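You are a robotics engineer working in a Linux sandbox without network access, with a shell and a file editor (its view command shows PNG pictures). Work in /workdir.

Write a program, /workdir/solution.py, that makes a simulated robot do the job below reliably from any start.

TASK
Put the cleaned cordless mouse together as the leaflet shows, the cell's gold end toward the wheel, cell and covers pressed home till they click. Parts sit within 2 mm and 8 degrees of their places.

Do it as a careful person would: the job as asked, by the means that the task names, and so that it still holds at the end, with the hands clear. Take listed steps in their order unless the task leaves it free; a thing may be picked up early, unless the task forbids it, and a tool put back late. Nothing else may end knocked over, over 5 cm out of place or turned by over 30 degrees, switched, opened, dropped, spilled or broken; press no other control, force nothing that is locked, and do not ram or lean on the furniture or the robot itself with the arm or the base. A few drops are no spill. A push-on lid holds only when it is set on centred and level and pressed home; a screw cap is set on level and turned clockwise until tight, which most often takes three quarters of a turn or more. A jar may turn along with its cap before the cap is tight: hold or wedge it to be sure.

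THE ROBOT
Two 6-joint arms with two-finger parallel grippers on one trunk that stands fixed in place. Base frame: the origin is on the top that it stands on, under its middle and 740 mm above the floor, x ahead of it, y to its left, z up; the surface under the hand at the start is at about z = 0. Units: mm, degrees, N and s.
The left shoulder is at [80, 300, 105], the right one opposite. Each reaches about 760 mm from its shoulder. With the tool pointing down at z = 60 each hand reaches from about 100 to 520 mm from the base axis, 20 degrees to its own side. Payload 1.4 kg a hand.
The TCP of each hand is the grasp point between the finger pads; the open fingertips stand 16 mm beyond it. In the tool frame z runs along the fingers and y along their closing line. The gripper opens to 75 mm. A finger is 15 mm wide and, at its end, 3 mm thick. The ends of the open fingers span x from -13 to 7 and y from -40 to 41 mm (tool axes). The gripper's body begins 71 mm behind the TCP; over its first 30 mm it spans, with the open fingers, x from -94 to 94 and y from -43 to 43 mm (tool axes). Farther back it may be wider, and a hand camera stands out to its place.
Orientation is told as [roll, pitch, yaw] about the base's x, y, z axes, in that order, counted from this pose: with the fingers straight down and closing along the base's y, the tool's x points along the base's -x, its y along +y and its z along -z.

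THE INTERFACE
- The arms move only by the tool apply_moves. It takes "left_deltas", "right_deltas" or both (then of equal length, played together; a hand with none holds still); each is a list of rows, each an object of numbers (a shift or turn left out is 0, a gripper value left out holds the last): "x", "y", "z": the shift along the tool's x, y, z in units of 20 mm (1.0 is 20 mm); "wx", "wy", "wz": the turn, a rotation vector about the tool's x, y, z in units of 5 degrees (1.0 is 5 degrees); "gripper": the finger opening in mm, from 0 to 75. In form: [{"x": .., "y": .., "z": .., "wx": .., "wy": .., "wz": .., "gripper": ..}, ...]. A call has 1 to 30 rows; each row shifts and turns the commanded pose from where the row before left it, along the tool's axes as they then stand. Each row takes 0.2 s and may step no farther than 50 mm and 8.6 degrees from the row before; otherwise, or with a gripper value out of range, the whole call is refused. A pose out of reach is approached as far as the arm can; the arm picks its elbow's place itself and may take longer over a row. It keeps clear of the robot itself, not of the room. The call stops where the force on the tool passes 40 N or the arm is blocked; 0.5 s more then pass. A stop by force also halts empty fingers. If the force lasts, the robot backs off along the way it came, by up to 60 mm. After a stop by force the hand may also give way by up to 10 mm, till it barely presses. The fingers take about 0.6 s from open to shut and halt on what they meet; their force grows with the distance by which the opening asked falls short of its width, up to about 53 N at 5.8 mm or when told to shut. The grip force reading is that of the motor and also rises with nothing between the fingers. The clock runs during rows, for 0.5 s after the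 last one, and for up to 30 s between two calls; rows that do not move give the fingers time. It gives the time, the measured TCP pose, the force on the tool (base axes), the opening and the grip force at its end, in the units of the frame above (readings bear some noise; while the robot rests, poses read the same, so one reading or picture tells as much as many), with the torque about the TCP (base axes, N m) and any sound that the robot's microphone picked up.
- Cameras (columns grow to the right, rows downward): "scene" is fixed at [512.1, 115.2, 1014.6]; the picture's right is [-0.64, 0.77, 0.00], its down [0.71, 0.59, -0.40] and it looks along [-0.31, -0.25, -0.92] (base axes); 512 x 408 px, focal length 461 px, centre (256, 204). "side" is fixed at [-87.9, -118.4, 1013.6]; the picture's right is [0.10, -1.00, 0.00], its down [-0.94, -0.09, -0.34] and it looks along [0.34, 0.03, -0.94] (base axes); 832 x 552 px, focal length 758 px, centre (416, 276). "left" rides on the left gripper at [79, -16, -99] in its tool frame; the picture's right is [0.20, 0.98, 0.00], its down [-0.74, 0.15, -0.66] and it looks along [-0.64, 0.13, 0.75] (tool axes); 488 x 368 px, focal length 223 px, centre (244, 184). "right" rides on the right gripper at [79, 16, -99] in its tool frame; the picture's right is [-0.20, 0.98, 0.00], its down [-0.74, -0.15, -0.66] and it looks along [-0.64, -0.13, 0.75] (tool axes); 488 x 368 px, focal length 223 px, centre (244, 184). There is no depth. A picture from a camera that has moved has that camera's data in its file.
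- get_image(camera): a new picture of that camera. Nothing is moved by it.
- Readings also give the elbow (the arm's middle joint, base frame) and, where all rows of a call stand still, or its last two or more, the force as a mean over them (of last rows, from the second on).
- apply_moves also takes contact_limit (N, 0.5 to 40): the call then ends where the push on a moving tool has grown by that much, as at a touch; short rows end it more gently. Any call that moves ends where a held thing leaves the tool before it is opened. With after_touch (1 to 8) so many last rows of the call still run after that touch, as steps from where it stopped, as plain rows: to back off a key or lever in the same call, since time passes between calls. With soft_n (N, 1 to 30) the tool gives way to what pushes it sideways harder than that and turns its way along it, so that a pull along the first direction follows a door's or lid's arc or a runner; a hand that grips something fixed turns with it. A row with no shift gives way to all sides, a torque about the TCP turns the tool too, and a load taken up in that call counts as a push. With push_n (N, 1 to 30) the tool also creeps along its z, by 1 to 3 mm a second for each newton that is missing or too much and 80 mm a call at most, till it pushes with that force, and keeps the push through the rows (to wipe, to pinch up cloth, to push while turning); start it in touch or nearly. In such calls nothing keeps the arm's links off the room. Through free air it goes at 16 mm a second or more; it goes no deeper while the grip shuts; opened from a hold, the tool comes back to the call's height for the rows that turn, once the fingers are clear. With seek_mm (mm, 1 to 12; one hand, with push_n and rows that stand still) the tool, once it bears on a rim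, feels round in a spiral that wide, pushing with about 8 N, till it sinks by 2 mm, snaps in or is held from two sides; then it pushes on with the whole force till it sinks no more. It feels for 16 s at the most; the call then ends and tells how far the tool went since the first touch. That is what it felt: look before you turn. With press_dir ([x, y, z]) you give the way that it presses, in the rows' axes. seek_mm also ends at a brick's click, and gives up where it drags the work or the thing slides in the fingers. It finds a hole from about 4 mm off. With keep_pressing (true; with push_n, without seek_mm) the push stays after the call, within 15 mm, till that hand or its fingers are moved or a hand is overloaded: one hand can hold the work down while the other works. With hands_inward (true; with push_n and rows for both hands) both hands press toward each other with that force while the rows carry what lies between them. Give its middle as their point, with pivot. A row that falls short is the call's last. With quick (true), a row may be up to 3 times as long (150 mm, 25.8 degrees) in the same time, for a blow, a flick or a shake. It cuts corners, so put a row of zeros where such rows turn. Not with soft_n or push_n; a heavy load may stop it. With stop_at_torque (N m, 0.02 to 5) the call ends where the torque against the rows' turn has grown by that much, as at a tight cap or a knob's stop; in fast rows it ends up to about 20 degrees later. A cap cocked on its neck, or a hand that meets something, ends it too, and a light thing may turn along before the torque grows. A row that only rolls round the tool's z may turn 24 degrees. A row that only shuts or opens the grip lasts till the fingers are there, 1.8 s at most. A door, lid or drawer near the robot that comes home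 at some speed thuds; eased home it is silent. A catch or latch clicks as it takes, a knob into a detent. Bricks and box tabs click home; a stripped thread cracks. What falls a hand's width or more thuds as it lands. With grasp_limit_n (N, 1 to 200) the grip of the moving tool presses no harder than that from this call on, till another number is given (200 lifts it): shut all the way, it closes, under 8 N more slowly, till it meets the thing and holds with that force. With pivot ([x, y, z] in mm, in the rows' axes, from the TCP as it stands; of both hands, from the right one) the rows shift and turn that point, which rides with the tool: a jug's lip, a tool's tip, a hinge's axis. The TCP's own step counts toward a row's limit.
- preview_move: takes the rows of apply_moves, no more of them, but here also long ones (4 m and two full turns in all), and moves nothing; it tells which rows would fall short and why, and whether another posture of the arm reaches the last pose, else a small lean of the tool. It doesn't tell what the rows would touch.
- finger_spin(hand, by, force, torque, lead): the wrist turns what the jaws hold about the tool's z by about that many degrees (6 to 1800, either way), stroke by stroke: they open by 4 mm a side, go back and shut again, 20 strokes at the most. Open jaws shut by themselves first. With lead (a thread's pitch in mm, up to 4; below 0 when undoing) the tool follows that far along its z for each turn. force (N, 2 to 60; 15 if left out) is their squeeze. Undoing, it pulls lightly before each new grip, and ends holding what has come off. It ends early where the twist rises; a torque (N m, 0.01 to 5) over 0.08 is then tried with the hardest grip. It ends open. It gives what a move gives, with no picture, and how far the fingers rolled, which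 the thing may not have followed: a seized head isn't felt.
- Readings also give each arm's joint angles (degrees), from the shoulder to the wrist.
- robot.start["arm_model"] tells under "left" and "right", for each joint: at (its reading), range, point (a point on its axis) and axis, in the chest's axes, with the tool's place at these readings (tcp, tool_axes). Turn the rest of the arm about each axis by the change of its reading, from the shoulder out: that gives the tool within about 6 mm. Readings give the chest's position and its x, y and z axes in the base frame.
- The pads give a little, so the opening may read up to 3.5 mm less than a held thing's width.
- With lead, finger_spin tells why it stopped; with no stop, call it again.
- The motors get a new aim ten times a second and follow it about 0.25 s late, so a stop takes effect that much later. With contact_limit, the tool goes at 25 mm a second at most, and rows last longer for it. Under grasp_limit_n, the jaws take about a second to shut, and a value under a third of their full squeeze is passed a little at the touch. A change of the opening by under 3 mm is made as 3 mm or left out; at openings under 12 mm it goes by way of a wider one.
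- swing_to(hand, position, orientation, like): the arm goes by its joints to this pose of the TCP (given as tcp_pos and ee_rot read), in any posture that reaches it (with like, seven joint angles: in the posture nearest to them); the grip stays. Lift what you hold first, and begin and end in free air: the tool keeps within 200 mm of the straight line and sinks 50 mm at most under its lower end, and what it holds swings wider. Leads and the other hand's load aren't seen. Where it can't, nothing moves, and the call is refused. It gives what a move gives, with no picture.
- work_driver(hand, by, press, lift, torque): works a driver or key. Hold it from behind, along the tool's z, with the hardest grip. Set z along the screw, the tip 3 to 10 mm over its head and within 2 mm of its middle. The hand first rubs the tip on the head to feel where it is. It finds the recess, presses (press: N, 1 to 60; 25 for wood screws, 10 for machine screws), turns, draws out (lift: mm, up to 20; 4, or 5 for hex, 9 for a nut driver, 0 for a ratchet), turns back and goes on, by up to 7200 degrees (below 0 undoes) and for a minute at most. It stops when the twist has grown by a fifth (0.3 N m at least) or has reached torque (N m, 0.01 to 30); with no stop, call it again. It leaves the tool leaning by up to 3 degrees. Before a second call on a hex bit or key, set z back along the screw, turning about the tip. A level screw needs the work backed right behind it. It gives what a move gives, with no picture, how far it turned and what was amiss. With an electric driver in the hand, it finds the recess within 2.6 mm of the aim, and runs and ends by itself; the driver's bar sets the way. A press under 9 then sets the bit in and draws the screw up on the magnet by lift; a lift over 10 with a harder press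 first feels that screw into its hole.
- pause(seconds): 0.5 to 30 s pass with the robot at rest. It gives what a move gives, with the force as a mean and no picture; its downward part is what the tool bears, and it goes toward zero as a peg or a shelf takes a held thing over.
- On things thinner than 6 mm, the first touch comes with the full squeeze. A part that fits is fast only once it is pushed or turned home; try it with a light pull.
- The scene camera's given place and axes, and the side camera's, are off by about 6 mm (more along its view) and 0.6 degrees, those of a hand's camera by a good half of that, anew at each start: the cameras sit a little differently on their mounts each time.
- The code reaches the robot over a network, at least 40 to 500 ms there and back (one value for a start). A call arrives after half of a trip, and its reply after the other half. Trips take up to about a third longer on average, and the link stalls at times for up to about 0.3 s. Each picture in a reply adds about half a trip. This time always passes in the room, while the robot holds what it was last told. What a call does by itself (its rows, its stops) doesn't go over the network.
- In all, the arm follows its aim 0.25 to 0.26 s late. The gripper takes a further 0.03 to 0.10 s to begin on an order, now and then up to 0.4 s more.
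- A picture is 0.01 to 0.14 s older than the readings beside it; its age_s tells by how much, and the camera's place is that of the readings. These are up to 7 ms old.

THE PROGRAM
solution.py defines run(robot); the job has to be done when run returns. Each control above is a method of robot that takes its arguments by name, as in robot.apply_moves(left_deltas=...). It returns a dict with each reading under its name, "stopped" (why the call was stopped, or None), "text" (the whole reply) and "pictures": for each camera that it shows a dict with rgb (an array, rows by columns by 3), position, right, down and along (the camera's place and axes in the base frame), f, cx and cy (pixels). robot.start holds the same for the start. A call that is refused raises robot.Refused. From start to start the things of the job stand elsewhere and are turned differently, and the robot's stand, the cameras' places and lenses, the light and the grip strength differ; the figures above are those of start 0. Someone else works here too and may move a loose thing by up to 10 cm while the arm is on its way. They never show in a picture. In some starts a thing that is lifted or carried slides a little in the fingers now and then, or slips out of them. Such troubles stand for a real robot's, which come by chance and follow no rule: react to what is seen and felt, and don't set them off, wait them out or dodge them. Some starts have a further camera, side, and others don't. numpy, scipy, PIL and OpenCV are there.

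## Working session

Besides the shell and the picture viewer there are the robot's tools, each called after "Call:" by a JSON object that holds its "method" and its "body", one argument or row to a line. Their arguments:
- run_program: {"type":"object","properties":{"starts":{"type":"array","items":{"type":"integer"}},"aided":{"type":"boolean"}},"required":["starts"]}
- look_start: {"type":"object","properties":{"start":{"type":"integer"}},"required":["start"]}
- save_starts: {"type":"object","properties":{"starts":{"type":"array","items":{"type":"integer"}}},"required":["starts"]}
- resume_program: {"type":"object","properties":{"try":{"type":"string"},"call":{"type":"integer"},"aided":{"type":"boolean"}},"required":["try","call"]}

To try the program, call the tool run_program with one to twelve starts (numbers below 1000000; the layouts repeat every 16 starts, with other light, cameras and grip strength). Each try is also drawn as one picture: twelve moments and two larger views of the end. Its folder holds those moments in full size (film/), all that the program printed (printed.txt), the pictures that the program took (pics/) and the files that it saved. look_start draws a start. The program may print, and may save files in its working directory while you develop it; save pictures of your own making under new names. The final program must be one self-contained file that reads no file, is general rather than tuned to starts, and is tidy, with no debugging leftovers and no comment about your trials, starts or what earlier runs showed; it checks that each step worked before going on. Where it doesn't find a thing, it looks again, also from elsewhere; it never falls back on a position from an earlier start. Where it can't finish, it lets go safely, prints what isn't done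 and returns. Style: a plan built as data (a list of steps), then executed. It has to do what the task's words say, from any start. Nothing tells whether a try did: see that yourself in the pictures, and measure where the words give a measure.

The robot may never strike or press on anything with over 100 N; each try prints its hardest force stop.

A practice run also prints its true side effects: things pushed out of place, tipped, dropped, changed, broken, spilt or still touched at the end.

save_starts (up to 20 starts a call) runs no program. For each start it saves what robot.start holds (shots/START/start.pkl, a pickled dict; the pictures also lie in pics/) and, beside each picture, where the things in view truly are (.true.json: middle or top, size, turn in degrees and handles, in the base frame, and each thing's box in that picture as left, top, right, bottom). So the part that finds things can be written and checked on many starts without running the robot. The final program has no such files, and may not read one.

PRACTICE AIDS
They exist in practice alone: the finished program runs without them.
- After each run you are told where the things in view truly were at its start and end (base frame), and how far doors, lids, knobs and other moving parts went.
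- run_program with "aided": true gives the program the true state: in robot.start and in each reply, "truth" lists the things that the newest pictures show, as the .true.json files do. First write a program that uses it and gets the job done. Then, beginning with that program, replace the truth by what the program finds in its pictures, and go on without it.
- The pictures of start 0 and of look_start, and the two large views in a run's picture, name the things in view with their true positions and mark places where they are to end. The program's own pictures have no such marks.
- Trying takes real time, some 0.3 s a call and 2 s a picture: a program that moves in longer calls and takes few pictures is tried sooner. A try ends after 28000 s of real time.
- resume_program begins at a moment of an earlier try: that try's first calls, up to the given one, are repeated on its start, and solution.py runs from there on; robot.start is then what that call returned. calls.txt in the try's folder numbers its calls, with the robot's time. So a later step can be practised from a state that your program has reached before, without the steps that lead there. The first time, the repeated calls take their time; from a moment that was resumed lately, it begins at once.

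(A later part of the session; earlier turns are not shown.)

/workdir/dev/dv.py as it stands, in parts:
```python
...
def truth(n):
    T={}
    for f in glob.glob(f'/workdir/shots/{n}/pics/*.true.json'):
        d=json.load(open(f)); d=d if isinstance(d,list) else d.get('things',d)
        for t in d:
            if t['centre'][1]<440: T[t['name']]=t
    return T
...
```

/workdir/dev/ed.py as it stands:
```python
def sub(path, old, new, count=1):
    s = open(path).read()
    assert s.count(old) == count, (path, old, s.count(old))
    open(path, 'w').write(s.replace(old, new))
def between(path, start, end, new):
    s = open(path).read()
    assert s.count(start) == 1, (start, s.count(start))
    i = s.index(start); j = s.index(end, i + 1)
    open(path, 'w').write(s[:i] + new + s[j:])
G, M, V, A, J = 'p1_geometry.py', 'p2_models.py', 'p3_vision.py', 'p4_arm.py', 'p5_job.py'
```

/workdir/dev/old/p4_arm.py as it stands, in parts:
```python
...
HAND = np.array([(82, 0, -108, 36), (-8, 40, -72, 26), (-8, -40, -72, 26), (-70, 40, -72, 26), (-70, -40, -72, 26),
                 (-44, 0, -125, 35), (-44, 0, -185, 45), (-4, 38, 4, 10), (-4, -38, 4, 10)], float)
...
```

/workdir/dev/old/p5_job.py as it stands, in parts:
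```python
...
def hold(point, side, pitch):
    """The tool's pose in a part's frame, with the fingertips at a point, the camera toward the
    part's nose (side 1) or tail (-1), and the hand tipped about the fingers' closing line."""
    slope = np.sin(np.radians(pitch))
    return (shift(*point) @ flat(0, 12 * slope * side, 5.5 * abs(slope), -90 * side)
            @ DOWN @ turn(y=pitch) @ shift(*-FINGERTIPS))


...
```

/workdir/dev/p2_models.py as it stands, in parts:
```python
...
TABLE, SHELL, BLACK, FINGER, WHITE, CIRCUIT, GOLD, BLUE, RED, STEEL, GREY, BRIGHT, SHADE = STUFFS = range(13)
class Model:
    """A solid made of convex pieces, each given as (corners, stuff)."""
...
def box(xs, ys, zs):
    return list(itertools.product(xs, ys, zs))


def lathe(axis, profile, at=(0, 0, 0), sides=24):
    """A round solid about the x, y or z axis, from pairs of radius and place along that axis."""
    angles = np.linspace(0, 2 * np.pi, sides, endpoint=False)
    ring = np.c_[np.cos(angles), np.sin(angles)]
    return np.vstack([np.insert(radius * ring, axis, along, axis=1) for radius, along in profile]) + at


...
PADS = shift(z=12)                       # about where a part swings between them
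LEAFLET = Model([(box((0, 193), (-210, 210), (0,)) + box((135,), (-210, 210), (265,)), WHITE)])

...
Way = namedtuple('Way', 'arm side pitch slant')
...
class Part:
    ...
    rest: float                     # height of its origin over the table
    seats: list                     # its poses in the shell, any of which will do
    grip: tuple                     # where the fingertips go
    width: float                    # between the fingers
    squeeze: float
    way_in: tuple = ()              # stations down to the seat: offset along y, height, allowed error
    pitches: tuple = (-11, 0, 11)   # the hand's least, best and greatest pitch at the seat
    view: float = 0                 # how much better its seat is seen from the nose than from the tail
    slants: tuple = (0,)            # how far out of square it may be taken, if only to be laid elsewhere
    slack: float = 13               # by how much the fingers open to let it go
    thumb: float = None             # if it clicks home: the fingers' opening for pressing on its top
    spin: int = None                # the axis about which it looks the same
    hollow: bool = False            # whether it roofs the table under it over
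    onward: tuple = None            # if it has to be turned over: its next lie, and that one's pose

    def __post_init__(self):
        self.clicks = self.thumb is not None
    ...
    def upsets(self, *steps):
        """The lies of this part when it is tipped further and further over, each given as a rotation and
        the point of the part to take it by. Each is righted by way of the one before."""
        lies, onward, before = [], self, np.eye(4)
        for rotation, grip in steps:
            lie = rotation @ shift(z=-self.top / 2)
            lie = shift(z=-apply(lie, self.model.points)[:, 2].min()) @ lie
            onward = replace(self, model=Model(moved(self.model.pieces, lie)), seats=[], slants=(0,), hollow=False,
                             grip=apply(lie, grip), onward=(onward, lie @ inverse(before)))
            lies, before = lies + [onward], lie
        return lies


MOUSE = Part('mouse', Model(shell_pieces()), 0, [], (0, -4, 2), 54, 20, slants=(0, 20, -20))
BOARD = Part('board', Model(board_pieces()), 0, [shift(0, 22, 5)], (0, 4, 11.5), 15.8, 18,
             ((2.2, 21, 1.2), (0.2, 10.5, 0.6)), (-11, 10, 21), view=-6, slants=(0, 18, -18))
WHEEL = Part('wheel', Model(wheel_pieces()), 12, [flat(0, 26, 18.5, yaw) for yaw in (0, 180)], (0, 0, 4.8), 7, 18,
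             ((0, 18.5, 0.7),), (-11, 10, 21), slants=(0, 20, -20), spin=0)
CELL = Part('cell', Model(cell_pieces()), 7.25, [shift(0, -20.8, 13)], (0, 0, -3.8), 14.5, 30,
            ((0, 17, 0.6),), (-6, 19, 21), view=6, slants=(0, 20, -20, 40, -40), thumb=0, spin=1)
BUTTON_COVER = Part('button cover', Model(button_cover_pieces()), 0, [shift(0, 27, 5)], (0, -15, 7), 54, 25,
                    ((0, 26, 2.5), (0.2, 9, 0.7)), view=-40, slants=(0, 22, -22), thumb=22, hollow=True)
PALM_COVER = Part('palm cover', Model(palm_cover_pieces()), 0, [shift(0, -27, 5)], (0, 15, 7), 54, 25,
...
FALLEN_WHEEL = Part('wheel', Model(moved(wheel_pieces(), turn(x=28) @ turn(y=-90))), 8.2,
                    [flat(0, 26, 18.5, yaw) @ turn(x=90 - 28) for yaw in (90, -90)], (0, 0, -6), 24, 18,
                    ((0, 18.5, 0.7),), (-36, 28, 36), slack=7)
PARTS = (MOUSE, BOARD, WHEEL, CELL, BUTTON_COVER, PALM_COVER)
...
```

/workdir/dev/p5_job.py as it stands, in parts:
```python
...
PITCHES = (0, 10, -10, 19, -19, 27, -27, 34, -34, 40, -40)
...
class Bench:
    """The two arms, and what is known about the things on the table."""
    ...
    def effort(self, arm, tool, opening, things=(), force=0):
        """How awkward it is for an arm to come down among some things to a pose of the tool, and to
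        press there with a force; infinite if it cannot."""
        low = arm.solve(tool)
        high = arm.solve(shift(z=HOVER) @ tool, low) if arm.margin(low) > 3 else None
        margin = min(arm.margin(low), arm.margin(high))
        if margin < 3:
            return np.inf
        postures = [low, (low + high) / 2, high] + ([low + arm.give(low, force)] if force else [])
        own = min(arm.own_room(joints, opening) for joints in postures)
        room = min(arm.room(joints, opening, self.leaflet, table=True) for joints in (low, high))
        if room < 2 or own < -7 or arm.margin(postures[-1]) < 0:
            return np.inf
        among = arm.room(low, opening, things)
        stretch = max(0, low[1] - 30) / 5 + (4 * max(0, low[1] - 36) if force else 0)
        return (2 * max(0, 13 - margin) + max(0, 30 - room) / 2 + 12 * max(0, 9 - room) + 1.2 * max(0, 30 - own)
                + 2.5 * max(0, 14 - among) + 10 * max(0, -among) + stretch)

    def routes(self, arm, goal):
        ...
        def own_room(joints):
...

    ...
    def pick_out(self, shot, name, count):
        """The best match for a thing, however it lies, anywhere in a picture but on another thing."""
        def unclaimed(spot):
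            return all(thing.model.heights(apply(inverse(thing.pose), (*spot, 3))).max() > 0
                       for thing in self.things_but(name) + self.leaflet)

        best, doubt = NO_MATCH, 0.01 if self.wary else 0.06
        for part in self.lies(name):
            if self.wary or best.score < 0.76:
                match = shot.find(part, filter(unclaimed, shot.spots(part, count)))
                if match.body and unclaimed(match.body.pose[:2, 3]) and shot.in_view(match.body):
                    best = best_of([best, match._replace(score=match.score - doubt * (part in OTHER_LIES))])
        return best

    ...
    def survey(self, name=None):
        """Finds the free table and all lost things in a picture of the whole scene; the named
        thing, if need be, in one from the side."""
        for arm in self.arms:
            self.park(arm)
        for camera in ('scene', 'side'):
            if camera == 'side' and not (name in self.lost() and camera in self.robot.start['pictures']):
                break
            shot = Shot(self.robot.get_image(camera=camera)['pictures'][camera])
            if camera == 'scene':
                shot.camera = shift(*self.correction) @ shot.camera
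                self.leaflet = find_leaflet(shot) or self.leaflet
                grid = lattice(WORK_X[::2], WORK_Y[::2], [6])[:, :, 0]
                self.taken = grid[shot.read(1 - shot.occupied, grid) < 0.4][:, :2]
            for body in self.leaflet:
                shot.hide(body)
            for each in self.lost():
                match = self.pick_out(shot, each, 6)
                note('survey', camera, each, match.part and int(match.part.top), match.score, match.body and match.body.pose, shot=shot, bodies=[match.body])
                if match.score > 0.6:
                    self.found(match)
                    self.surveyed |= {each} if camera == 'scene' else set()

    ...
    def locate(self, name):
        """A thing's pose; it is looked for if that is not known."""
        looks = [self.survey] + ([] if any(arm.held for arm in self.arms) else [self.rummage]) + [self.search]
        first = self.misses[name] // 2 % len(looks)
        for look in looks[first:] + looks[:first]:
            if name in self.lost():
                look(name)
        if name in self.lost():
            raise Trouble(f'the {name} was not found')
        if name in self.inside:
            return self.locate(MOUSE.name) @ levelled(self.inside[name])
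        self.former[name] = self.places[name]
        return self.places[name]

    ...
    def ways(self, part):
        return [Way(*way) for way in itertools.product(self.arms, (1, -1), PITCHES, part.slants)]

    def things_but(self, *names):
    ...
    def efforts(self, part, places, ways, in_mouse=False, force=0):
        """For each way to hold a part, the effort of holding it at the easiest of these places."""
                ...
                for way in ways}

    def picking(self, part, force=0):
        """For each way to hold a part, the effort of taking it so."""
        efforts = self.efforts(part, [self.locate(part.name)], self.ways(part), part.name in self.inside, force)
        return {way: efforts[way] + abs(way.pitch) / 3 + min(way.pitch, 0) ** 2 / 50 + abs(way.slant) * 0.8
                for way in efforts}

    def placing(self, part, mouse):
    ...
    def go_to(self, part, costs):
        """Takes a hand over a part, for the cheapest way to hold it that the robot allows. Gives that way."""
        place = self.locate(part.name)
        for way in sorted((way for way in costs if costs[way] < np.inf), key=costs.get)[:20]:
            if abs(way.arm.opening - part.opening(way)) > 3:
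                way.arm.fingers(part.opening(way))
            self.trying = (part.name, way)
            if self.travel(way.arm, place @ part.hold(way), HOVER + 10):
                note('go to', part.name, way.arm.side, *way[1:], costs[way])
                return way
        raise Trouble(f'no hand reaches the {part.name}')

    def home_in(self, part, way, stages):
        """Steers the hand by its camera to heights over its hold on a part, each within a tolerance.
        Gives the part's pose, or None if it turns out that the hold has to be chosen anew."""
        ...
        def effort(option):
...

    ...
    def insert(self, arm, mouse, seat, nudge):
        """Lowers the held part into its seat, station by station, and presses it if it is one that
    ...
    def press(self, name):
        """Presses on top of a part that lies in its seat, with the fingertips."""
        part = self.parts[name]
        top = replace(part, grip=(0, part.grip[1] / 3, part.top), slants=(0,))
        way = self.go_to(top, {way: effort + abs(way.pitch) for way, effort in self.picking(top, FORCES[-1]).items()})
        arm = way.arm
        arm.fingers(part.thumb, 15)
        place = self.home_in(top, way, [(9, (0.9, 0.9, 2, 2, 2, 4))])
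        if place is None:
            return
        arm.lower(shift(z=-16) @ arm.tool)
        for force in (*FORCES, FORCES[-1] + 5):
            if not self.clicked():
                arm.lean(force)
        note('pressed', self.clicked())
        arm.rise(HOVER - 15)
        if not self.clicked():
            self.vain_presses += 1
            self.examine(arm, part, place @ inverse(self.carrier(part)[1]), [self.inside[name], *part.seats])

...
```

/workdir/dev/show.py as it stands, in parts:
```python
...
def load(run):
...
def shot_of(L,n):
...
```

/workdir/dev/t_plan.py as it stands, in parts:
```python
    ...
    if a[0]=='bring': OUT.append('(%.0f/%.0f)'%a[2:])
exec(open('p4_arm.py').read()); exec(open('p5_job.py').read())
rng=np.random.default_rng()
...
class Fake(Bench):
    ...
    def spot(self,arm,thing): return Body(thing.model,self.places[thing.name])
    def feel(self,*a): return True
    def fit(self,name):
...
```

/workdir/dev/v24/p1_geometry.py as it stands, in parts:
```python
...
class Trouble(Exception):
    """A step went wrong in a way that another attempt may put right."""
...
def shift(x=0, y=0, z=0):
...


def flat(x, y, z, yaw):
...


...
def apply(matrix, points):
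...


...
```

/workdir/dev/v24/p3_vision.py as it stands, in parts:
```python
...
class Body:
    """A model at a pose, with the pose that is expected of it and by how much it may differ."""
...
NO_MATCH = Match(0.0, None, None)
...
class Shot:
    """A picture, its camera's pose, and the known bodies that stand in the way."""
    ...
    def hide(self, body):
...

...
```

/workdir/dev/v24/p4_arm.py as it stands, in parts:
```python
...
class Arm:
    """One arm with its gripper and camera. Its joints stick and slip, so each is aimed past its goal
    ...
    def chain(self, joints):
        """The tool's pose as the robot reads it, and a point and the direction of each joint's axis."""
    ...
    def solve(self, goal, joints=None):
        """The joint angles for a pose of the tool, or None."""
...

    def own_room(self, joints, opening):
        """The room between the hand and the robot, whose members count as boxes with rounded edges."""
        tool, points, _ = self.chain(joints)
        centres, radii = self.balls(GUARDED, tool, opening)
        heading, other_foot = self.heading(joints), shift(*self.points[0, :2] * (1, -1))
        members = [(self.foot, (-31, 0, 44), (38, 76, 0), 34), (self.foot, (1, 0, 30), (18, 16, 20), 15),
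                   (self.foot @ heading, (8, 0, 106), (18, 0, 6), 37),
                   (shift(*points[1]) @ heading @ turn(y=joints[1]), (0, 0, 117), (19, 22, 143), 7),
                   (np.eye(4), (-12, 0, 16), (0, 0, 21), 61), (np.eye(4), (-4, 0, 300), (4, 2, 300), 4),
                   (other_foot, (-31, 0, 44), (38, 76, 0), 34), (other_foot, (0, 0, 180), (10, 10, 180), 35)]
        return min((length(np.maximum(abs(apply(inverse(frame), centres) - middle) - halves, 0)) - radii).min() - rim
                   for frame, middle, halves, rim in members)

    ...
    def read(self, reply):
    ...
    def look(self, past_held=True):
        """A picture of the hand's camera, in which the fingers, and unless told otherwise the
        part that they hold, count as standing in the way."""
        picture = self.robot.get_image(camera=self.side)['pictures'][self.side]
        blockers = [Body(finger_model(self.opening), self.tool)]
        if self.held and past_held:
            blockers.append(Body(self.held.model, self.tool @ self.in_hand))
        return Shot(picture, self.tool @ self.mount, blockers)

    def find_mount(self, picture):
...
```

```bash
cd /workdir/dev; export OMP_NUM_THREADS=1; sed -n '/^51 /,/^77 /p' ../runs/025_start102/notes.txt | cut -c1-170; python3 show.py 025_start102 65,74 170 330 4 raw
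```

```text
51 DEV drop board [235.3 -0.1 74.8]
54 TROUBLE dropped
58 survey scene board None 0.00 None
59 survey side board 16 0.40 <261.9 146.2 0.1 yaw -148.8 tilt 0.1>
64 go to mouse left 1 19 0 6.33
65 rummage 0.27 0.03 <193.6 -41.0 12.5 yaw -101.5 tilt 0.5>
65 rummaged board False 0.29 0.07 0.03 [-28.1 40.4 7.1 2.4 18.9 -20.1]
70 survey scene mouse 18 0.76 <237.8 -49.8 -3.3 yaw -60.1 tilt 0.7>
70 survey scene board None 0.00 None
73 go to mouse left -1 19 0 6.97
74 rummage 0.70 0.85 <230.9 -54.1 6.9 yaw -59.6 tilt 0.7>
74 rummaged board False 0.00 0.07 0.85 [-0.6 22.6 4.9 0.8 -0.5 0.4]
77 search board 0.42 <259.2 157.7 -9.2 yaw -3.6 tilt 0.3>
```

View /workdir/w/a.png

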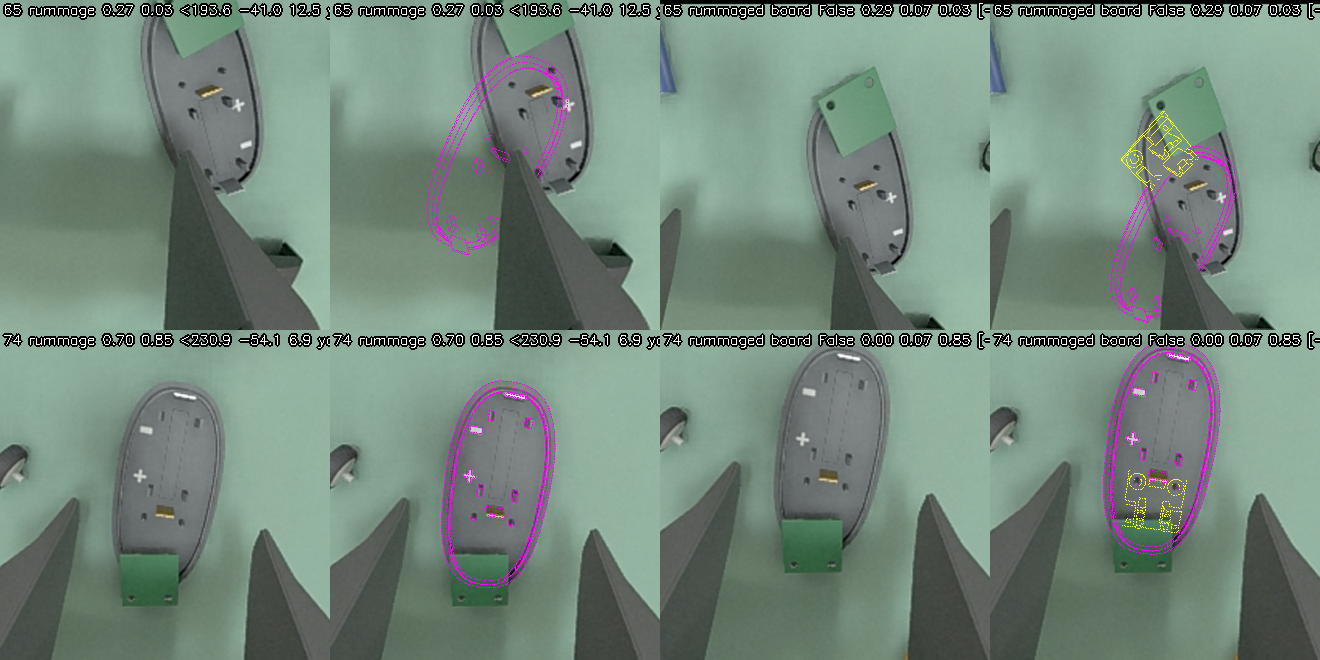

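```bash
cd /workdir/dev; export OMP_NUM_THREADS=1; cat x_flipb.py; python3 - <<'EOF'
from show import *
L=load('025_start98')
ims=[]
for c in (251,252,257):
    n=[n for n in L[2] if n['call']==c and 'pic' in n][0]
    s=shot_of(L,n); im=(255*(s.rgb/255)**0.6).astype(np.uint8); k=560/im.shape[0]
    ims.append(cv2.resize(im,None,fx=k,fy=k,interpolation=cv2.INTER_CUBIC))
top=np.hstack(ims[:2]); bot=np.zeros_like(top); bot[:,:ims[2].shape[1]]=ims[2]
cv2.imwrite('/workdir/w/a.png',np.vstack([top,bot])[...,::-1])
EOF
```

```text
RNG = np.random.default_rng()
BL = [p for p in OTHER_LIES if p.name == 'board']
ORDER = list(RNG.permutation([0, 1, 2, 3 + RNG.integers(2), 5, 6]))
def flip(B, name):
    B.locate(name)
    if B.parts[name] is not BOARD: return
    for _ in range(3):
        way = B.take(BOARD, {w: e + 3 * (40 - abs(w.pitch)) * RNG.random() for w, e in B.picking(BOARD).items() if not w.slant})
        if way: break
    arm = way.arm
    for _, place in B.room_for(BOARD, range(0, 360, 30))[:200:7]:
        tilt = turn(x=RNG.choice([-1, 1]) * RNG.uniform(30, 48)) @ turn(y=-np.sign(way.pitch) * RNG.uniform(0, 40)) if RNG.random() < .6 else turn(y=-np.sign(way.pitch) * 48)
        goal = shift(z=62) @ place @ DOWN @ tilt
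        if B.effort(arm, goal, 30) < 60 and B.travel(arm, goal, 10): break
    arm.held = None; arm.fingers(45); arm.rise(30)
    note('DEV flipped', name, np.degrees(np.arccos((arm.tool @ arm.in_hand)[2, 2])))
def right(B, name):
    if not B.wary: B.wary = True; B.places.pop(name, None)
    for _ in range(8):
        B.locate(name); part = B.parts[name]
        note('DEV lie', BL.index(part) if part in BL else 'upright')
        if not part.onward:
            arm = B.go_to(part, B.picking(part)).arm
            if B.spot(arm, part): return
            continue
        placing, picking = B.turning(part), B.picking(part); best = min(placing, key=placing.get)
        costs = {way: picking[way] + placing[way] for way in placing}
        if min(costs.values()) > placing[best] + 120:
            B.move(part, by_cost((cost + 2 * min(B.efforts(part, [place], [best])[best], REGRIP), place) for cost, place in B.room_for(part, range(0, 360, 30))[:240])); continue
        way = B.take(part, costs)
        if way: B.turn_over(way.arm)
    raise Trouble('not righted')
PLAN[:] = [('', flip, 'board'), ('', right, 'board')] * 4
ATTEMPTS = 2
```

View /workdir/w/a.png

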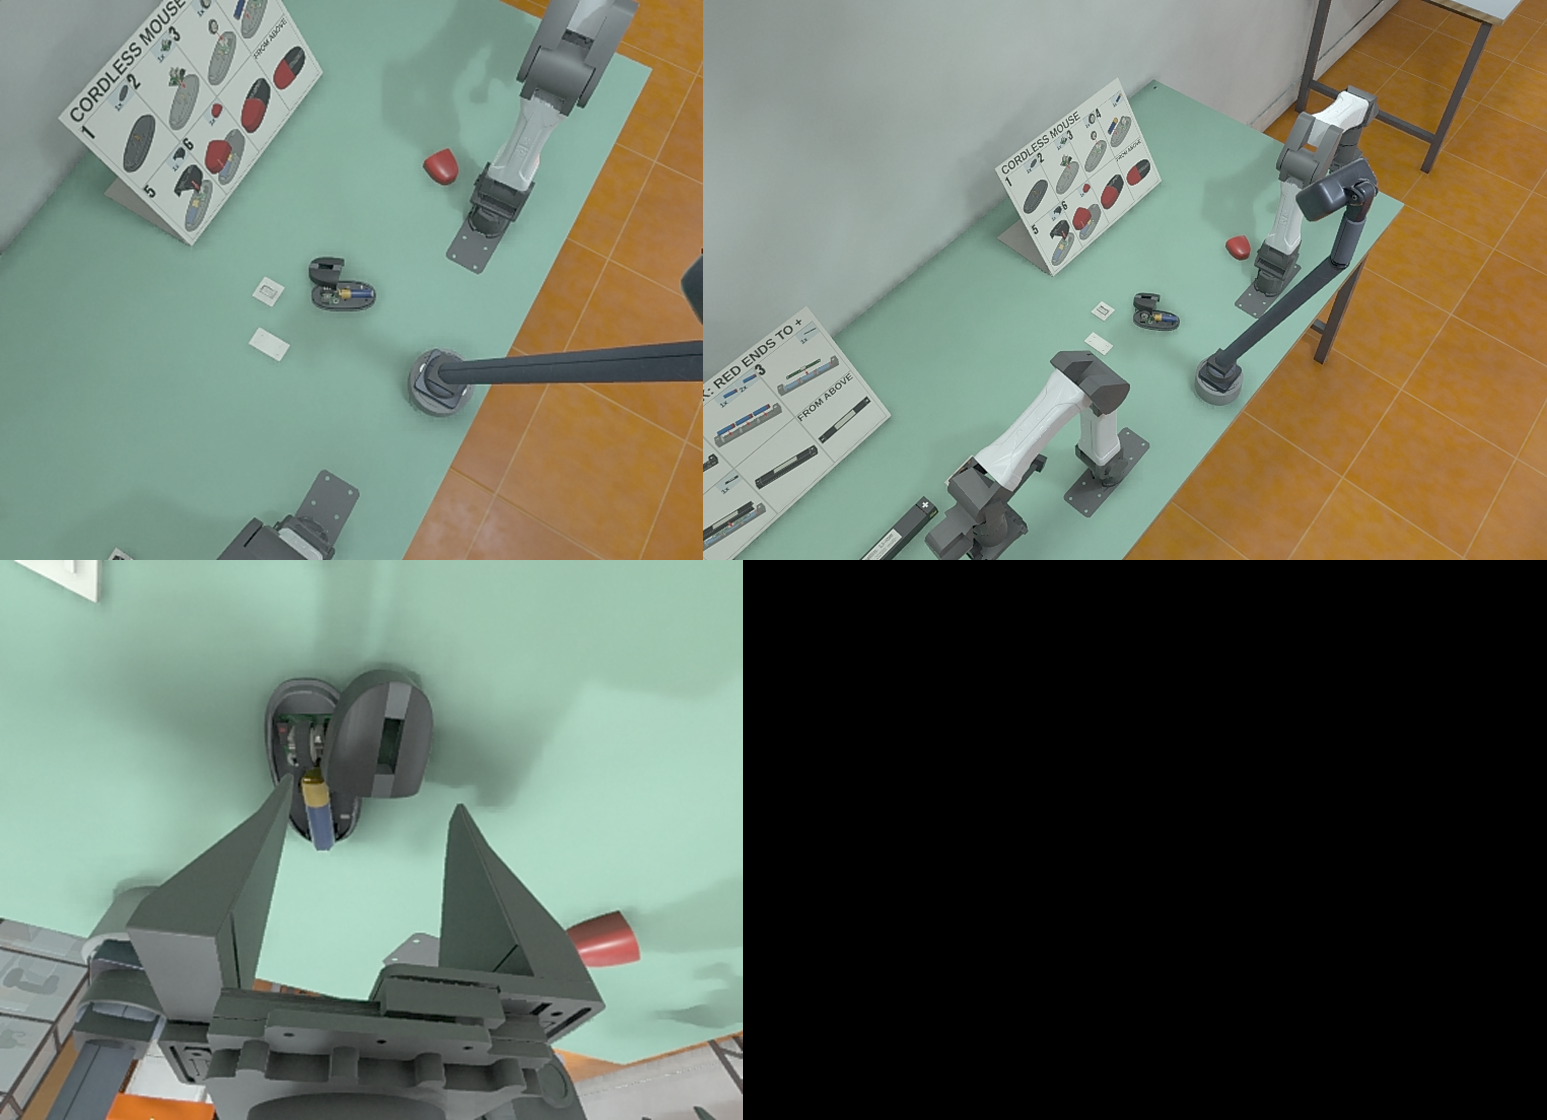

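```bash
cd /workdir/dev; export OMP_NUM_THREADS=1; cat > t_loose.py <<'EOF'
import sys
from dv import *
def note(*a,**k): pass
exec(open('p4_arm.py').read()); exec(open('p5_job.py').read())
Arm.find_mount=lambda s,p:np.eye(4)
s=pickle.load(open('../shots/11/start.pkl','rb')); R=type('R',(),dict(start=s)); B=Bench(R)
for part,place,op in ((BOARD,flat(120,-230,0,-122),50),(BOARD,flat(115,-222,0,-124),50),(FALLEN_WHEEL,flat(66,-167,8,0),40),(CELL,flat(49,-79,7,7),40),(WHEEL,flat(130,-300,12,0),40),(WHEEL,flat(20,-130,12,0),40)):
    out=[]
    loose=replace(part,grip=(0,0,4-part.rest))
    for arm in B.arms:
        for pitch in PITCHES:
            for slant in range(-180,180,15):
                way=Way(arm,1,pitch,slant); tool=place@loose.hold(way); e=B.effort(arm,tool,op)
                if e<np.inf: j=arm.solve(tool); out.append((round(e),arm.side[0],pitch,slant,round(min(arm.own_room(j,op),arm.own_room(arm.solve(shift(z=45)@tool,j),op)))))
    print(part.name,place[:2,3],len(out),sorted(out)[:12])
EOF
python3 t_loose.py
```

```text
board [ 120. -230.] 24 [(27, 'r', 10, -135, 7), (27, 'r', 19, -135, 7), (28, 'r', 27, -150, 8), (31, 'r', 19, -150, 4), (31, 'r', 27, -135, 7), (34, 'r', 0, -135, 2), (34, 'r', 34, -150, 8), (36, 'r', 19, -120, 0), (37, 'r', 34, -135, 7), (38, 'r', 10, -150, -1), (40, 'r', 27, -165, -2), (40, 'r', 27, -120, 1)]
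board [ 115. -222.] 26 [(27, 'r', 19, -135, 7), (28, 'r', 10, -135, 7), (30, 'r', 27, -135, 7), (34, 'r', 10, -120, 2), (34, 'r', 19, -150, 2), (34, 'r', 19, -120, 1), (35, 'r', 27, -150, 3), (36, 'r', 34, -135, 7), (38, 'r', 0, -135, -1), (39, 'r', 27, -120, 1), (40, 'r', 34, -150, 2), (42, 'r', 0, -120, -5)]
wheel [  66. -167.] 46 [(28, 'r', 10, 150, 7), (28, 'r', 10, 165, 7), (28, 'r', 19, 150, 6), (30, 'r', 19, -165, 5), (32, 'r', 0, 150, 3), (32, 'r', 19, -150, 4), (32, 'r', 19, 165, 3), (33, 'r', 27, 150, 6), (34, 'r', 10, 135, 1), (34, 'r', 19, 135, 2), (36, 'r', 27, 135, 1), (38, 'r', 19, -135, -2)]
cell [ 49. -79.] 94 [(13, 'l', 10, 60, 20), (13, 'r', 19, 60, 19), (14, 'r', 27, 60, 19), (16, 'l', 0, 60, 17), (16, 'r', 34, 60, 18), (18, 'l', 10, 75, 15), (18, 'r', 10, 75, 15), (19, 'l', 19, 75, 15), (19, 'r', 19, 75, 15), (19, 'r', 27, 75, 14), (20, 'r', -34, -135, 13), (21, 'r', -40, -135, 18)]
wheel [ 130. -300.] 8 [(39, 'r', 27, 60, 2), (43, 'r', 34, 60, 2), (44, 'r', 19, 60, -5), (48, 'r', 27, 45, -6), (48, 'r', 34, 45, -3), (49, 'r', 40, 60, 4), (52, 'r', 40, 45, 1), (60, 'r', 40, 75, -4)]
wheel [  20. -130.] 145 [(20, 'l', -27, 45, 14), (24, 'r', 0, 120, 10), (25, 'l', -34, 45, 9), (25, 'l', -27, 60, 9), (25, 'r', 19, 105, 9), (26, 'l', -34, -75, 9), (26, 'l', -27, -75, 9), (26, 'l', 19, 105, 9), (26, 'r', 10, 105, 9), (26, 'r', 10, 120, 8), (26, 'r', 27, 105, 9), (27, 'l', -27, -60, 8)]
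```

```bash
cd /workdir/dev; export OMP_NUM_THREADS=1; cat > e9.py <<'EOF'
from ed import *
sub(M, """LEAFLET = Model(""", """HAND = Model([(box((-94, 6), (-46, 46), (-76, -60)), BLACK)])   # the gripper's body in the tool's frame
TRUNK = Model([(lathe(2, [(44, 0), (44, 70)]), BLACK), (lathe(2, [(20, 0), (20, 600)]), BLACK)])
LEAFLET = Model(""")
sub(M, "view=-6, slants=(0, 18, -18))", "view=-6, slants=(18, 34, 50))")
sub(M, "slants=(0, 20, -20), spin=0)", "slants=(20, 38, 54), spin=0)")
sub(M, "slants=(0, 20, -20, 40, -40), thumb=0", "slants=(20, 40, 54), thumb=0")
sub(M, "54, 20, slants=(0, 20, -20))", "54, 20, slants=(20,))")
sub(M, "slants=(0, 22, -22)", "slants=(22,)", 2)
sub(M, "(-36, 28, 36), slack=7)", "(-36, 28, 36), slants=(30, 54), slack=7)")
sub(M, "slants: tuple = (0,)   ", "slants: tuple = ()     ")
sub(M, "seats=[], slants=(0,), hollow", "seats=[], slants=(), hollow")
sub(J, "part.top), slants=(0,))", "part.top), slants=())")
sub(J, """        return [Way(*way) for way in itertools.product(self.arms, (1, -1), PITCHES, part.slants)]
""", """        slants = [0] + [sign * slant for slant in part.slants for sign in (1, -1)]
        return [Way(*way) for way in itertools.product(self.arms, (1, -1), PITCHES, slants)]
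""")
sub(J, """        return (2 * max(0, 13 - margin) + max(0, 30 - room) / 2 + 12 * max(0, 9 - room) + 1.2 * max(0, 30 - own)
                + 2.5 * max(0, 14 - among) + 10 * max(0, -among) + stretch)
""", """        return (2 * max(0, 13 - margin) + max(0, 30 - room) / 2 + 12 * max(0, 9 - room) + 1.2 * max(0, 30 - own)
                + 4 * max(0, 3 - own) + 2.5 * max(0, 14 - among) + 10 * max(0, -among) + stretch)
""")
sub(A, """    def own_room(self, joints, opening):""", """    def figure(self):
        \"\"\"A rough body of the whole arm as it stands.\"\"\"
        knots = [self.foot[:3, 3] + (-10, 0, 36), *self.chain(self.joints)[1][1:5], apply(self.tool, (0, 0, -60))]
        limb = lathe(2, [(38, -36), (38, 36)], sides=8)
        return Body(Model([(np.vstack([limb + a, limb + b]), BLACK) for a, b in zip(knots, knots[1:])]), np.eye(4))

    def own_room(self, joints, opening):""")
sub(A, """        return Shot(picture, self.tool @ self.mount, blockers)
""", """        shot = Shot(picture, self.tool @ self.mount, blockers)
        shot.hide(Body(HAND, self.tool))
        return shot
""")
sub(J, """        best, doubt = NO_MATCH, 0.01 if self.wary else 0.06
""", """        for body in [arm.figure() for arm in self.arms] + [Body(TRUNK, np.eye(4))] + self.leaflet:
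            shot.hide(body)
        best, doubt = NO_MATCH, 0.01 if self.wary else 0.06
""")
sub(J, """            for body in self.leaflet:
                shot.hide(body)
""", "")
sub(J, """        first = self.misses[name] // 2 % len(looks)
        for look in looks[first:] + looks[:first]:
""", """        looks.insert(0, looks.pop((self.misses[name] + self.wary) // 2 % len(looks)))
        for look in looks:
""")
sub(J, """                return way
        raise Trouble(f'no hand reaches the {part.name}')
""", """                return way
        self.places.pop(part.name, None)
        self.misses[part.name] += 1
        raise Trouble(f'no hand reaches the {part.name}')
""")
EOF
python3 e9.py && cat > t_mask.py <<'EOF'
from show import *
def note(*a,**k): pass
exec(open('p4_arm.py').read()); exec(open('p5_job.py').read())
Arm.find_mount=lambda s,p:np.eye(4)
L=load('025_start98'); R=type('R',(),dict(start=L[0])); B=Bench(R)
ims=[]
for c in (251,252,257,266):
    n=[n for n in L[2] if n['call']==c and 'pic' in n][0]
    r=[x[2] for x in L[1][:c] if x[0]=='apply_moves'][-1]
    for a in B.arms: a.read(r)
    s=shot_of(L,n)
    if n['blockers']: s.hide(Body(HAND,n['blockers'][0][1]))
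    for b in [a.figure() for a in B.arms]+[Body(TRUNK,np.eye(4))]: s.hide(b)
    im=(255*(s.rgb/255)**0.6); im[...,0]+=80*(1-s.visible); im=np.clip(im,0,255).astype(np.uint8)
    ims.append(cv2.resize(im,(600,450),interpolation=cv2.INTER_CUBIC))
cv2.imwrite('/workdir/w/a.png',np.vstack([np.hstack(ims[:2]),np.hstack(ims[2:])])[...,::-1])
EOF
python3 t_mask.py
```

```text
(no output)
```

View /workdir/w/a.png

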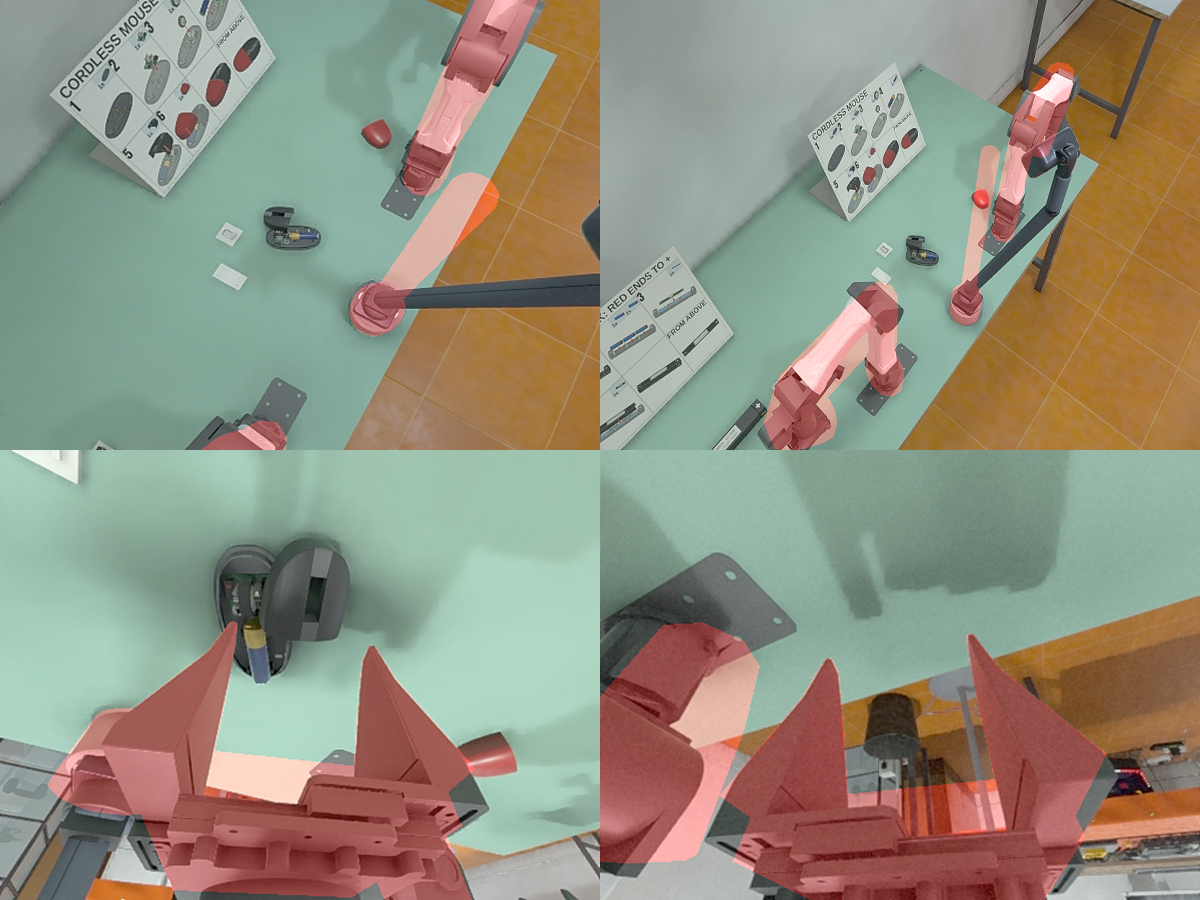

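```bash
cd /workdir/dev; export OMP_NUM_THREADS=1; cat > e9.py <<'EOF'
from ed import *
sub(M, """TRUNK = Model([(lathe(2, [(44, 0), (44, 70)]), BLACK), (lathe(2, [(20, 0), (20, 600)]), BLACK)])
""", """TRUNK = Model([(lathe(2, [(44, 0), (44, 70)]), BLACK)])
""")
sub(A, """        return Body(Model([(np.vstack([limb + a, limb + b]), BLACK) for a, b in zip(knots, knots[1:])]), np.eye(4))
""", """        plate = apply(self.foot, box((-58, 16), (-102, 102), (0, 3)))
        pieces = [plate] + [np.vstack([limb + a, limb + b]) for a, b in zip(knots, knots[1:])]
        return Body(Model([(corners, BLACK) for corners in pieces]), np.eye(4))
""")
EOF
python3 e9.py && python3 t_mask.py && python3 -c "
import cv2; im=cv2.imread('/workdir/w/a.png'); cv2.imwrite('/workdir/w/a.png',cv2.resize(im,(800,600),interpolation=cv2.INTER_AREA))"; timeout 550 python3 t_plan.py '[11,2,14,7]' 2>&1 | tail
```

```text
11 (inf/0) boa:r-1/19/34=61 DOWN<170 60 -120> (3/0) boa:r-1/10/0=3 (3/0) whe:r-1/10/0=3 (30/6) cel:l-1/10/0=30 (2/0) but:r-1/0/0=2 (69/13) pal:r-1/0/0=69 19s
2 mou:r-1/0/0=0 DOWN<210 -60 -60> (5/0) boa:l-1/10/0=5 (3/0) whe:l+1/10/0=3 (88/6) cel:l+1/0/54=63 TROUBLE there is no place for the cell DOWN<170 20 91> (31/6) cel:l-1/0/0=31 (2/0) but:r-1/0/0=2 (88/0) pal:r-1/0/-22=29 DOWN<170 40 30> (2/0) pal:l+1/0/0=2 23s
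14 mou:l-1/0/-20=28 DOWN<190 40 -135> (19/0) boa:r-1/10/0=19 (15/0) whe:l-1/0/0=15 (30/6) cel:r+1/10/0=30 (1/0) but:r-1/0/0=1 (4/4) pal:r+1/0/0=4 14s
7 (inf/8) boa:l-1/0/0=1 DOWN<270 -20 -120> (13/8) boa:r+1/10/0=13 (6/2) whe:r+1/10/0=6 (15/0) cel:r+1/19/0=15 (inf/40) but:l-1/10/0=16 DOWN<230 0 120> (42/40) but:r+1/0/0=42 (9/0) pal:r+1/0/0=9 20s
```

View /workdir/w/a.png

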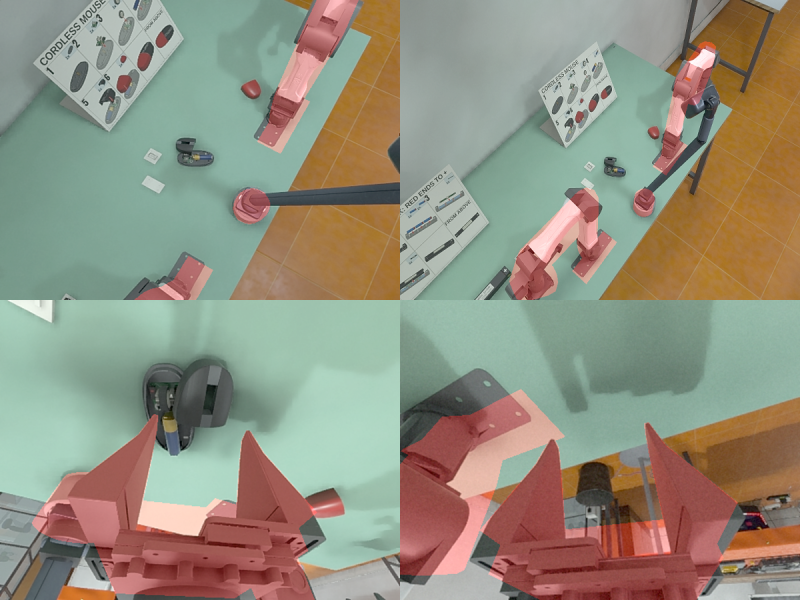

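```bash
cd /workdir/dev; export OMP_NUM_THREADS=1; cat > e9.py <<'EOF'
from ed import *
sub(A, "box((-58, 16), (-102, 102), (0, 3))", "box((-36, 38), (-102, 102), (0, 3))")
sub(J, """        return {way: efforts[way] + abs(way.pitch) / 3 + min(way.pitch, 0) ** 2 / 50 + abs(way.slant) * 0.8
                for way in efforts}
""", """        return {way: efforts[way] + abs(way.pitch) / 3 + min(way.pitch, 0) ** 2 / 50
                + max(0.8 * abs(way.slant), 4 * (abs(way.slant) - 32)) for way in efforts}
""")
EOF
python3 e9.py && (timeout 550 python3 t_plan.py '[2,0,1,3,4,6,7,8]' > /tmp/a.txt 2>&1 & timeout 550 python3 t_plan.py '[9,10,11,12,13,14,15,37]' > /tmp/b.txt 2>&1; wait; cat /tmp/a.txt /tmp/b.txt)
```

```text
2 mou:r-1/0/0=0 DOWN<210 -60 -60> (5/0) boa:l-1/10/0=5 (3/0) whe:l+1/10/0=3 (88/6) cel:r-1/-34/40=87 DOWN<170 60 -30> (15/6) cel:l-1/19/0=15 (2/0) but:r-1/0/0=2 (88/0) pal:r-1/0/-22=29 DOWN<170 40 30> (2/0) pal:l+1/0/0=2 25s
0 (inf/0) boa:r-1/19/-18=33 DOWN<170 40 -120> (5/0) boa:l-1/10/0=5 (inf/3) whe:r-1/0/0=2 DOWN<190 20 90> (8/3) whe:l+1/10/0=8 (32/12) cel:l-1/0/0=32 (inf/0) but:r+1/0/0=0 DOWN<210 0 -120> (2/0) but:l-1/0/0=2 (inf/40) pal:r+1/0/0=0 DOWN<210 0 120> (42/40) pal:l-1/0/0=42 29s
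1 mou:l+1/0/0=6 DOWN<190 40 -90> (3/0) boa:l-1/10/0=3 (14/0) whe:l-1/0/0=14 (12/6) cel:l-1/19/0=12 (3/0) but:r-1/0/0=3 (28/14) pal:r+1/0/0=28 17s
3 mou:l-1/0/0=0 DOWN<270 20 -120> (6/0) boa:r-1/10/0=6 (3/0) whe:r+1/10/0=3 (44/1) cel:r+1/10/0=44 (0/0) but:r-1/0/0=0 (0/0) pal:r+1/0/0=0 16s
4 (inf/6) boa:l+1/19/34=52 DOWN<170 -160 120> (11/6) boa:r+1/10/0=11 (5/1) whe:r+1/10/0=5 (34/16) cel:l-1/0/0=34 (21/13) but:l-1/-10/0=21 (inf/0) pal:r-1/0/0=2 DOWN<190 80 60> (0/0) pal:r+1/0/0=0 23s
6 mou:l+1/10/0=12 DOWN<210 0 -90> (39/2) boa:r-1/-10/0=39 (8/5) whe:r-1/10/0=8 (17/8) cel:l-1/19/0=17 (10/0) but:l-1/0/0=10 (42/5) pal:r-1/0/0=42 17s
7 (inf/8) boa:l-1/0/0=1 DOWN<270 -20 -120> (13/8) boa:r+1/10/0=13 (6/2) whe:r+1/10/0=6 (15/0) cel:r+1/19/0=15 (inf/40) but:l-1/10/0=16 DOWN<230 0 120> (42/40) but:r+1/0/0=42 (9/0) pal:r+1/0/0=9 22s
8 mou:r+1/0/0=0 DOWN<210 -20 90> (45/0) boa:l+1/-10/0=45 (7/0) whe:r+1/10/0=7 (20/6) cel:l+1/10/0=20 (50/2) but:l-1/10/0=58 (2/0) pal:r+1/0/0=2 18s
9 mou:r+1/-10/0=5 DOWN<210 -20 90> (12/0) boa:l-1/10/0=12 (3/0) whe:l+1/10/0=3 (12/6) cel:l-1/19/0=12 (20/2) but:l-1/0/0=20 (19/0) pal:l+1/0/0=19 17s
10 mou:l-1/0/0=0 DOWN<210 80 -120> (5/1) boa:l-1/10/0=5 (8/1) whe:l+1/10/0=8 (inf/7) cel:l+1/27/-40=143 DOWN<190 0 90> (18/7) cel:r-1/19/0=18 (22/0) but:l-1/0/0=22 (3/1) pal:r+1/0/0=3 26s
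11 (inf/0) boa:r-1/19/34=61 DOWN<170 60 -120> (3/0) boa:r-1/10/0=3 (3/0) whe:r-1/10/0=3 (30/6) cel:l-1/10/0=30 (2/0) but:r-1/0/0=2 (69/13) pal:r-1/0/0=69 20s
Traceback (most recent call last):
  File "/workdir/dev/t_plan.py", line 54, in <module>
    if B.carry_out(step,name): OUT.append('FAILED'); break
       ~~~~~~~~~~~^^^^^^^^^^^
  File "<string>", line 841, in carry_out
  File "/workdir/dev/t_plan.py", line 38, in fit
    way=self.bring(name); m,seat=self.carry(way); arm=way.arm; arm.follow(arm.line(m.pose@seat@inverse(arm.in_hand))); self.let_go(arm); self.lies_inside(name,seat)
  File "<string>", line 660, in bring
  File "<string>", line 288, in locate
  File "<string>", line 254, in rummage
  File "<string>", line 332, in look
AttributeError: type object 'R' has no attribute 'get_image'
```

```bash
cd /workdir/dev; export OMP_NUM_THREADS=1; sed -i 's/    def feel(self,\*a): return True/    def feel(self,*a): return True\n    def rummage(self,n): pass/' t_plan.py; sed 's#p4_arm.py#v24/p4_arm.py#; s#p5_job.py#v24/p5_job.py#; s#^from dv import \*#from dv import *\nexec(open("v24/p2_models.py").read())#' t_plan.py > t_plan24.py; (timeout 550 python3 t_plan24.py '[4,10,12]' > /tmp/a.txt 2>&1 & timeout 550 python3 t_plan.py '[12,13,14,15,37]' > /tmp/b.txt 2>&1; wait; cat /tmp/a.txt; echo; cat /tmp/b.txt); python3 - <<'EOF'
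from dv import *
for n in (4,10,12):
    print(n,{k[-6:]:(t['centre'][:2],t['yaw']) for k,t in truth(n).items()})
EOF
```

```text
4 (inf/6) boa:l+1/34/0=54 DOWN<170 -180 120> (11/6) boa:r+1/10/0=11 (5/1) whe:r+1/10/0=5 (34/16) cel:l-1/0/0=34 (21/7) but:l-1/-10/0=21 (inf/0) pal:r-1/0/0=2 DOWN<190 80 60> (0/0) pal:r+1/0/0=0 19s
10 mou:l-1/0/0=0 DOWN<210 60 105> (3/0) boa:l-1/10/0=3 (3/0) whe:l+1/10/0=3 (inf/0) cel:l+1/27/-40=73 DOWN<310 20 150> (6/0) cel:l+1/19/0=6 (20/0) but:l-1/0/0=20 (3/0) pal:r+1/0/0=3 17s
12 mou:l-1/0/0=2 DOWN<210 20 -90> (3/0) boa:l-1/10/0=3 (6/2) whe:l+1/10/0=6 (44/6) TROUBLE no hand reaches the cell (74/12) cel:l-1/27/20=43 DOWN<210 100 90> (21/12) cel:r-1/19/0=21 (2/0) but:l-1/0/0=2 (32/2) pal:r+1/0/0=32 20s

12 mou:l-1/0/0=2 DOWN<210 20 -90> (3/0) boa:l-1/10/0=3 (6/2) whe:l+1/10/0=6 (44/6) TROUBLE no hand reaches the cell (76/12) cel:l-1/27/20=43 DOWN<210 100 90> (21/12) cel:r-1/19/0=21 (2/0) but:l-1/0/0=2 (32/2) pal:r+1/0/0=32 24s
13 mou:l+1/0/0=1 DOWN<210 -20 90> (5/0) boa:r-1/10/0=5 (5/0) whe:l+1/10/0=5 (12/6) cel:l-1/19/0=12 (inf/2) but:r-1/27/-22=62 DOWN<310 60 -150> (4/2) but:l-1/0/0=4 (14/0) pal:r+1/0/0=14 21s
14 mou:l-1/0/-20=28 DOWN<190 40 -135> (19/0) boa:r-1/10/0=19 (15/0) whe:l-1/0/0=15 (30/6) cel:r+1/10/0=30 (1/0) but:r-1/0/0=1 (4/4) pal:r+1/0/0=4 16s
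15 mou:l-1/-27/0=39 DOWN<170 120 135> (73/6) boa:r-1/0/0=1 DOWN<230 -120 -90> (13/6) boa:l+1/10/0=13 (3/0) whe:l-1/10/0=3 (inf/0) cel:r-1/0/0=0 DOWN<230 -120 -90> (10/0) cel:l+1/19/0=10 (53/0) but:l+1/0/0=53 (45/5) pal:r+1/-10/0=45 28s
37 mou:r+1/0/0=0 DOWN<270 -60 105> (6/0) boa:l-1/10/0=6 (9/0) whe:r-1/10/0=9 (44/7) cel:l-1/19/0=44 (1/0) but:l-1/0/0=1 (17/0) pal:l+1/0/0=17 17s
4 {' shell': ([232.0, -50.0], 178.0), ' board': ([167.0, 295.0], 85.0), ' wheel': ([191.0, 83.0], 69.0), 't cell': ([321.0, 42.0], -95.0), ' cover': ([280.0, -232.0], -111.0), 'holder': ([318.0, 205.0], -90.0), 'l rest': ([268.0, 280.0], -90.0), 'eaflet': ([550.0, -4.0], -98.0)}
10 {' shell': ([149.0, -34.0], -164.0), ' board': ([354.0, 133.0], 162.0), ' wheel': ([301.0, 23.0], 137.0), 't cell': ([139.0, 321.0], 174.0), ' cover': ([245.0, -75.0], -160.0), 'holder': ([318.0, 205.0], -90.0), 'l rest': ([268.0, 280.0], -90.0), 'eaflet': ([575.0, 33.0], -87.0)}
12 {' shell': ([158.0, 21.0], -129.0), ' board': ([187.0, 141.0], -171.0), ' wheel': ([248.0, 134.0], 124.0), 't cell': ([162.0, 260.0], -97.0), ' cover': ([61.0, -121.0], -156.0), 'holder': ([268.0, 255.0], -90.0), 'l rest': ([218.0, 330.0], -90.0), 'eaflet': ([499.0, 14.0], -94.0)}
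```

```bash
cd /workdir/dev; cat x_resume120.py; head -3 ../runs/025_start98/calls.txt; sed -n '245,250p' ../runs/025_start98/calls.txt | cut -c1-120; sed -n '114,118p' ../runs/025_start103/calls.txt | cut -c1-120; sed -n '52,56p' ../runs/025_start102/calls.txt | cut -c1-120
```

```text
def run(robot):
    import pickle
    start, calls, notes = pickle.load(open('/workdir/runs/017_start120/log.pkl', 'rb'))
    robot.start = start
    B = Bench(robot)
    for name, kw, reply in calls[:257]:
        for arm in B.arms:
            for row in kw.get(arm.side + '_deltas', []) if name == 'apply_moves' else []:
                arm.aim = arm.aim @ twist(np.array([row.get(k, 0) for k in ('x', 'y', 'z', 'wx', 'wy', 'wz')]) * (20, 20, 20, 5, 5, 5))
    arm = B.arms[0]; arm.skew = np.array([2.1, -1.4, -2.6]); B.arms[1].parked = True
    reply = robot.pause(seconds=0.5)
    for a in B.arms: a.read(reply); note('DEV aim', gap(a.aim, a.reading))
    for p in PARTS[1:5]: B.lies_inside(p.name, p.seats[0])
    B.places['mouse'] = flat(212.5, -48.8, 0, 89.6)
    arm.held = PALM_COVER; arm.grip = PALM_COVER.hold(Way(arm, 1, 0, 0)); arm.in_hand = inverse(arm.grip)
    mouse = B.spot(arm, B.mouse)
    note('DEV', B.feel(arm, mouse))
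    B.leaflet = find_leaflet(Shot(start['pictures']['scene']))
    print(B.carry_out(Bench.fit, 'palm cover'))
    B.withdraw(None)
1 3.1 s preview_move
2 8.6 s apply_moves
3 8.8 s preview_move
245 567.7 s apply_moves
246 568.6 s swing_to
247 570.3 s pause
248 570.5 s preview_move
249 577.1 s apply_moves
250 578.4 s apply_moves
114 271.4 s apply_moves
115 272.3 s swing_to
116 273.9 s pause
117 274.1 s preview_move
118 280.0 s apply_moves
52 150.4 s apply_moves
53 151.4 s swing_to
54 153.2 s pause
55 153.6 s preview_move
56 160.3 s apply_moves
```

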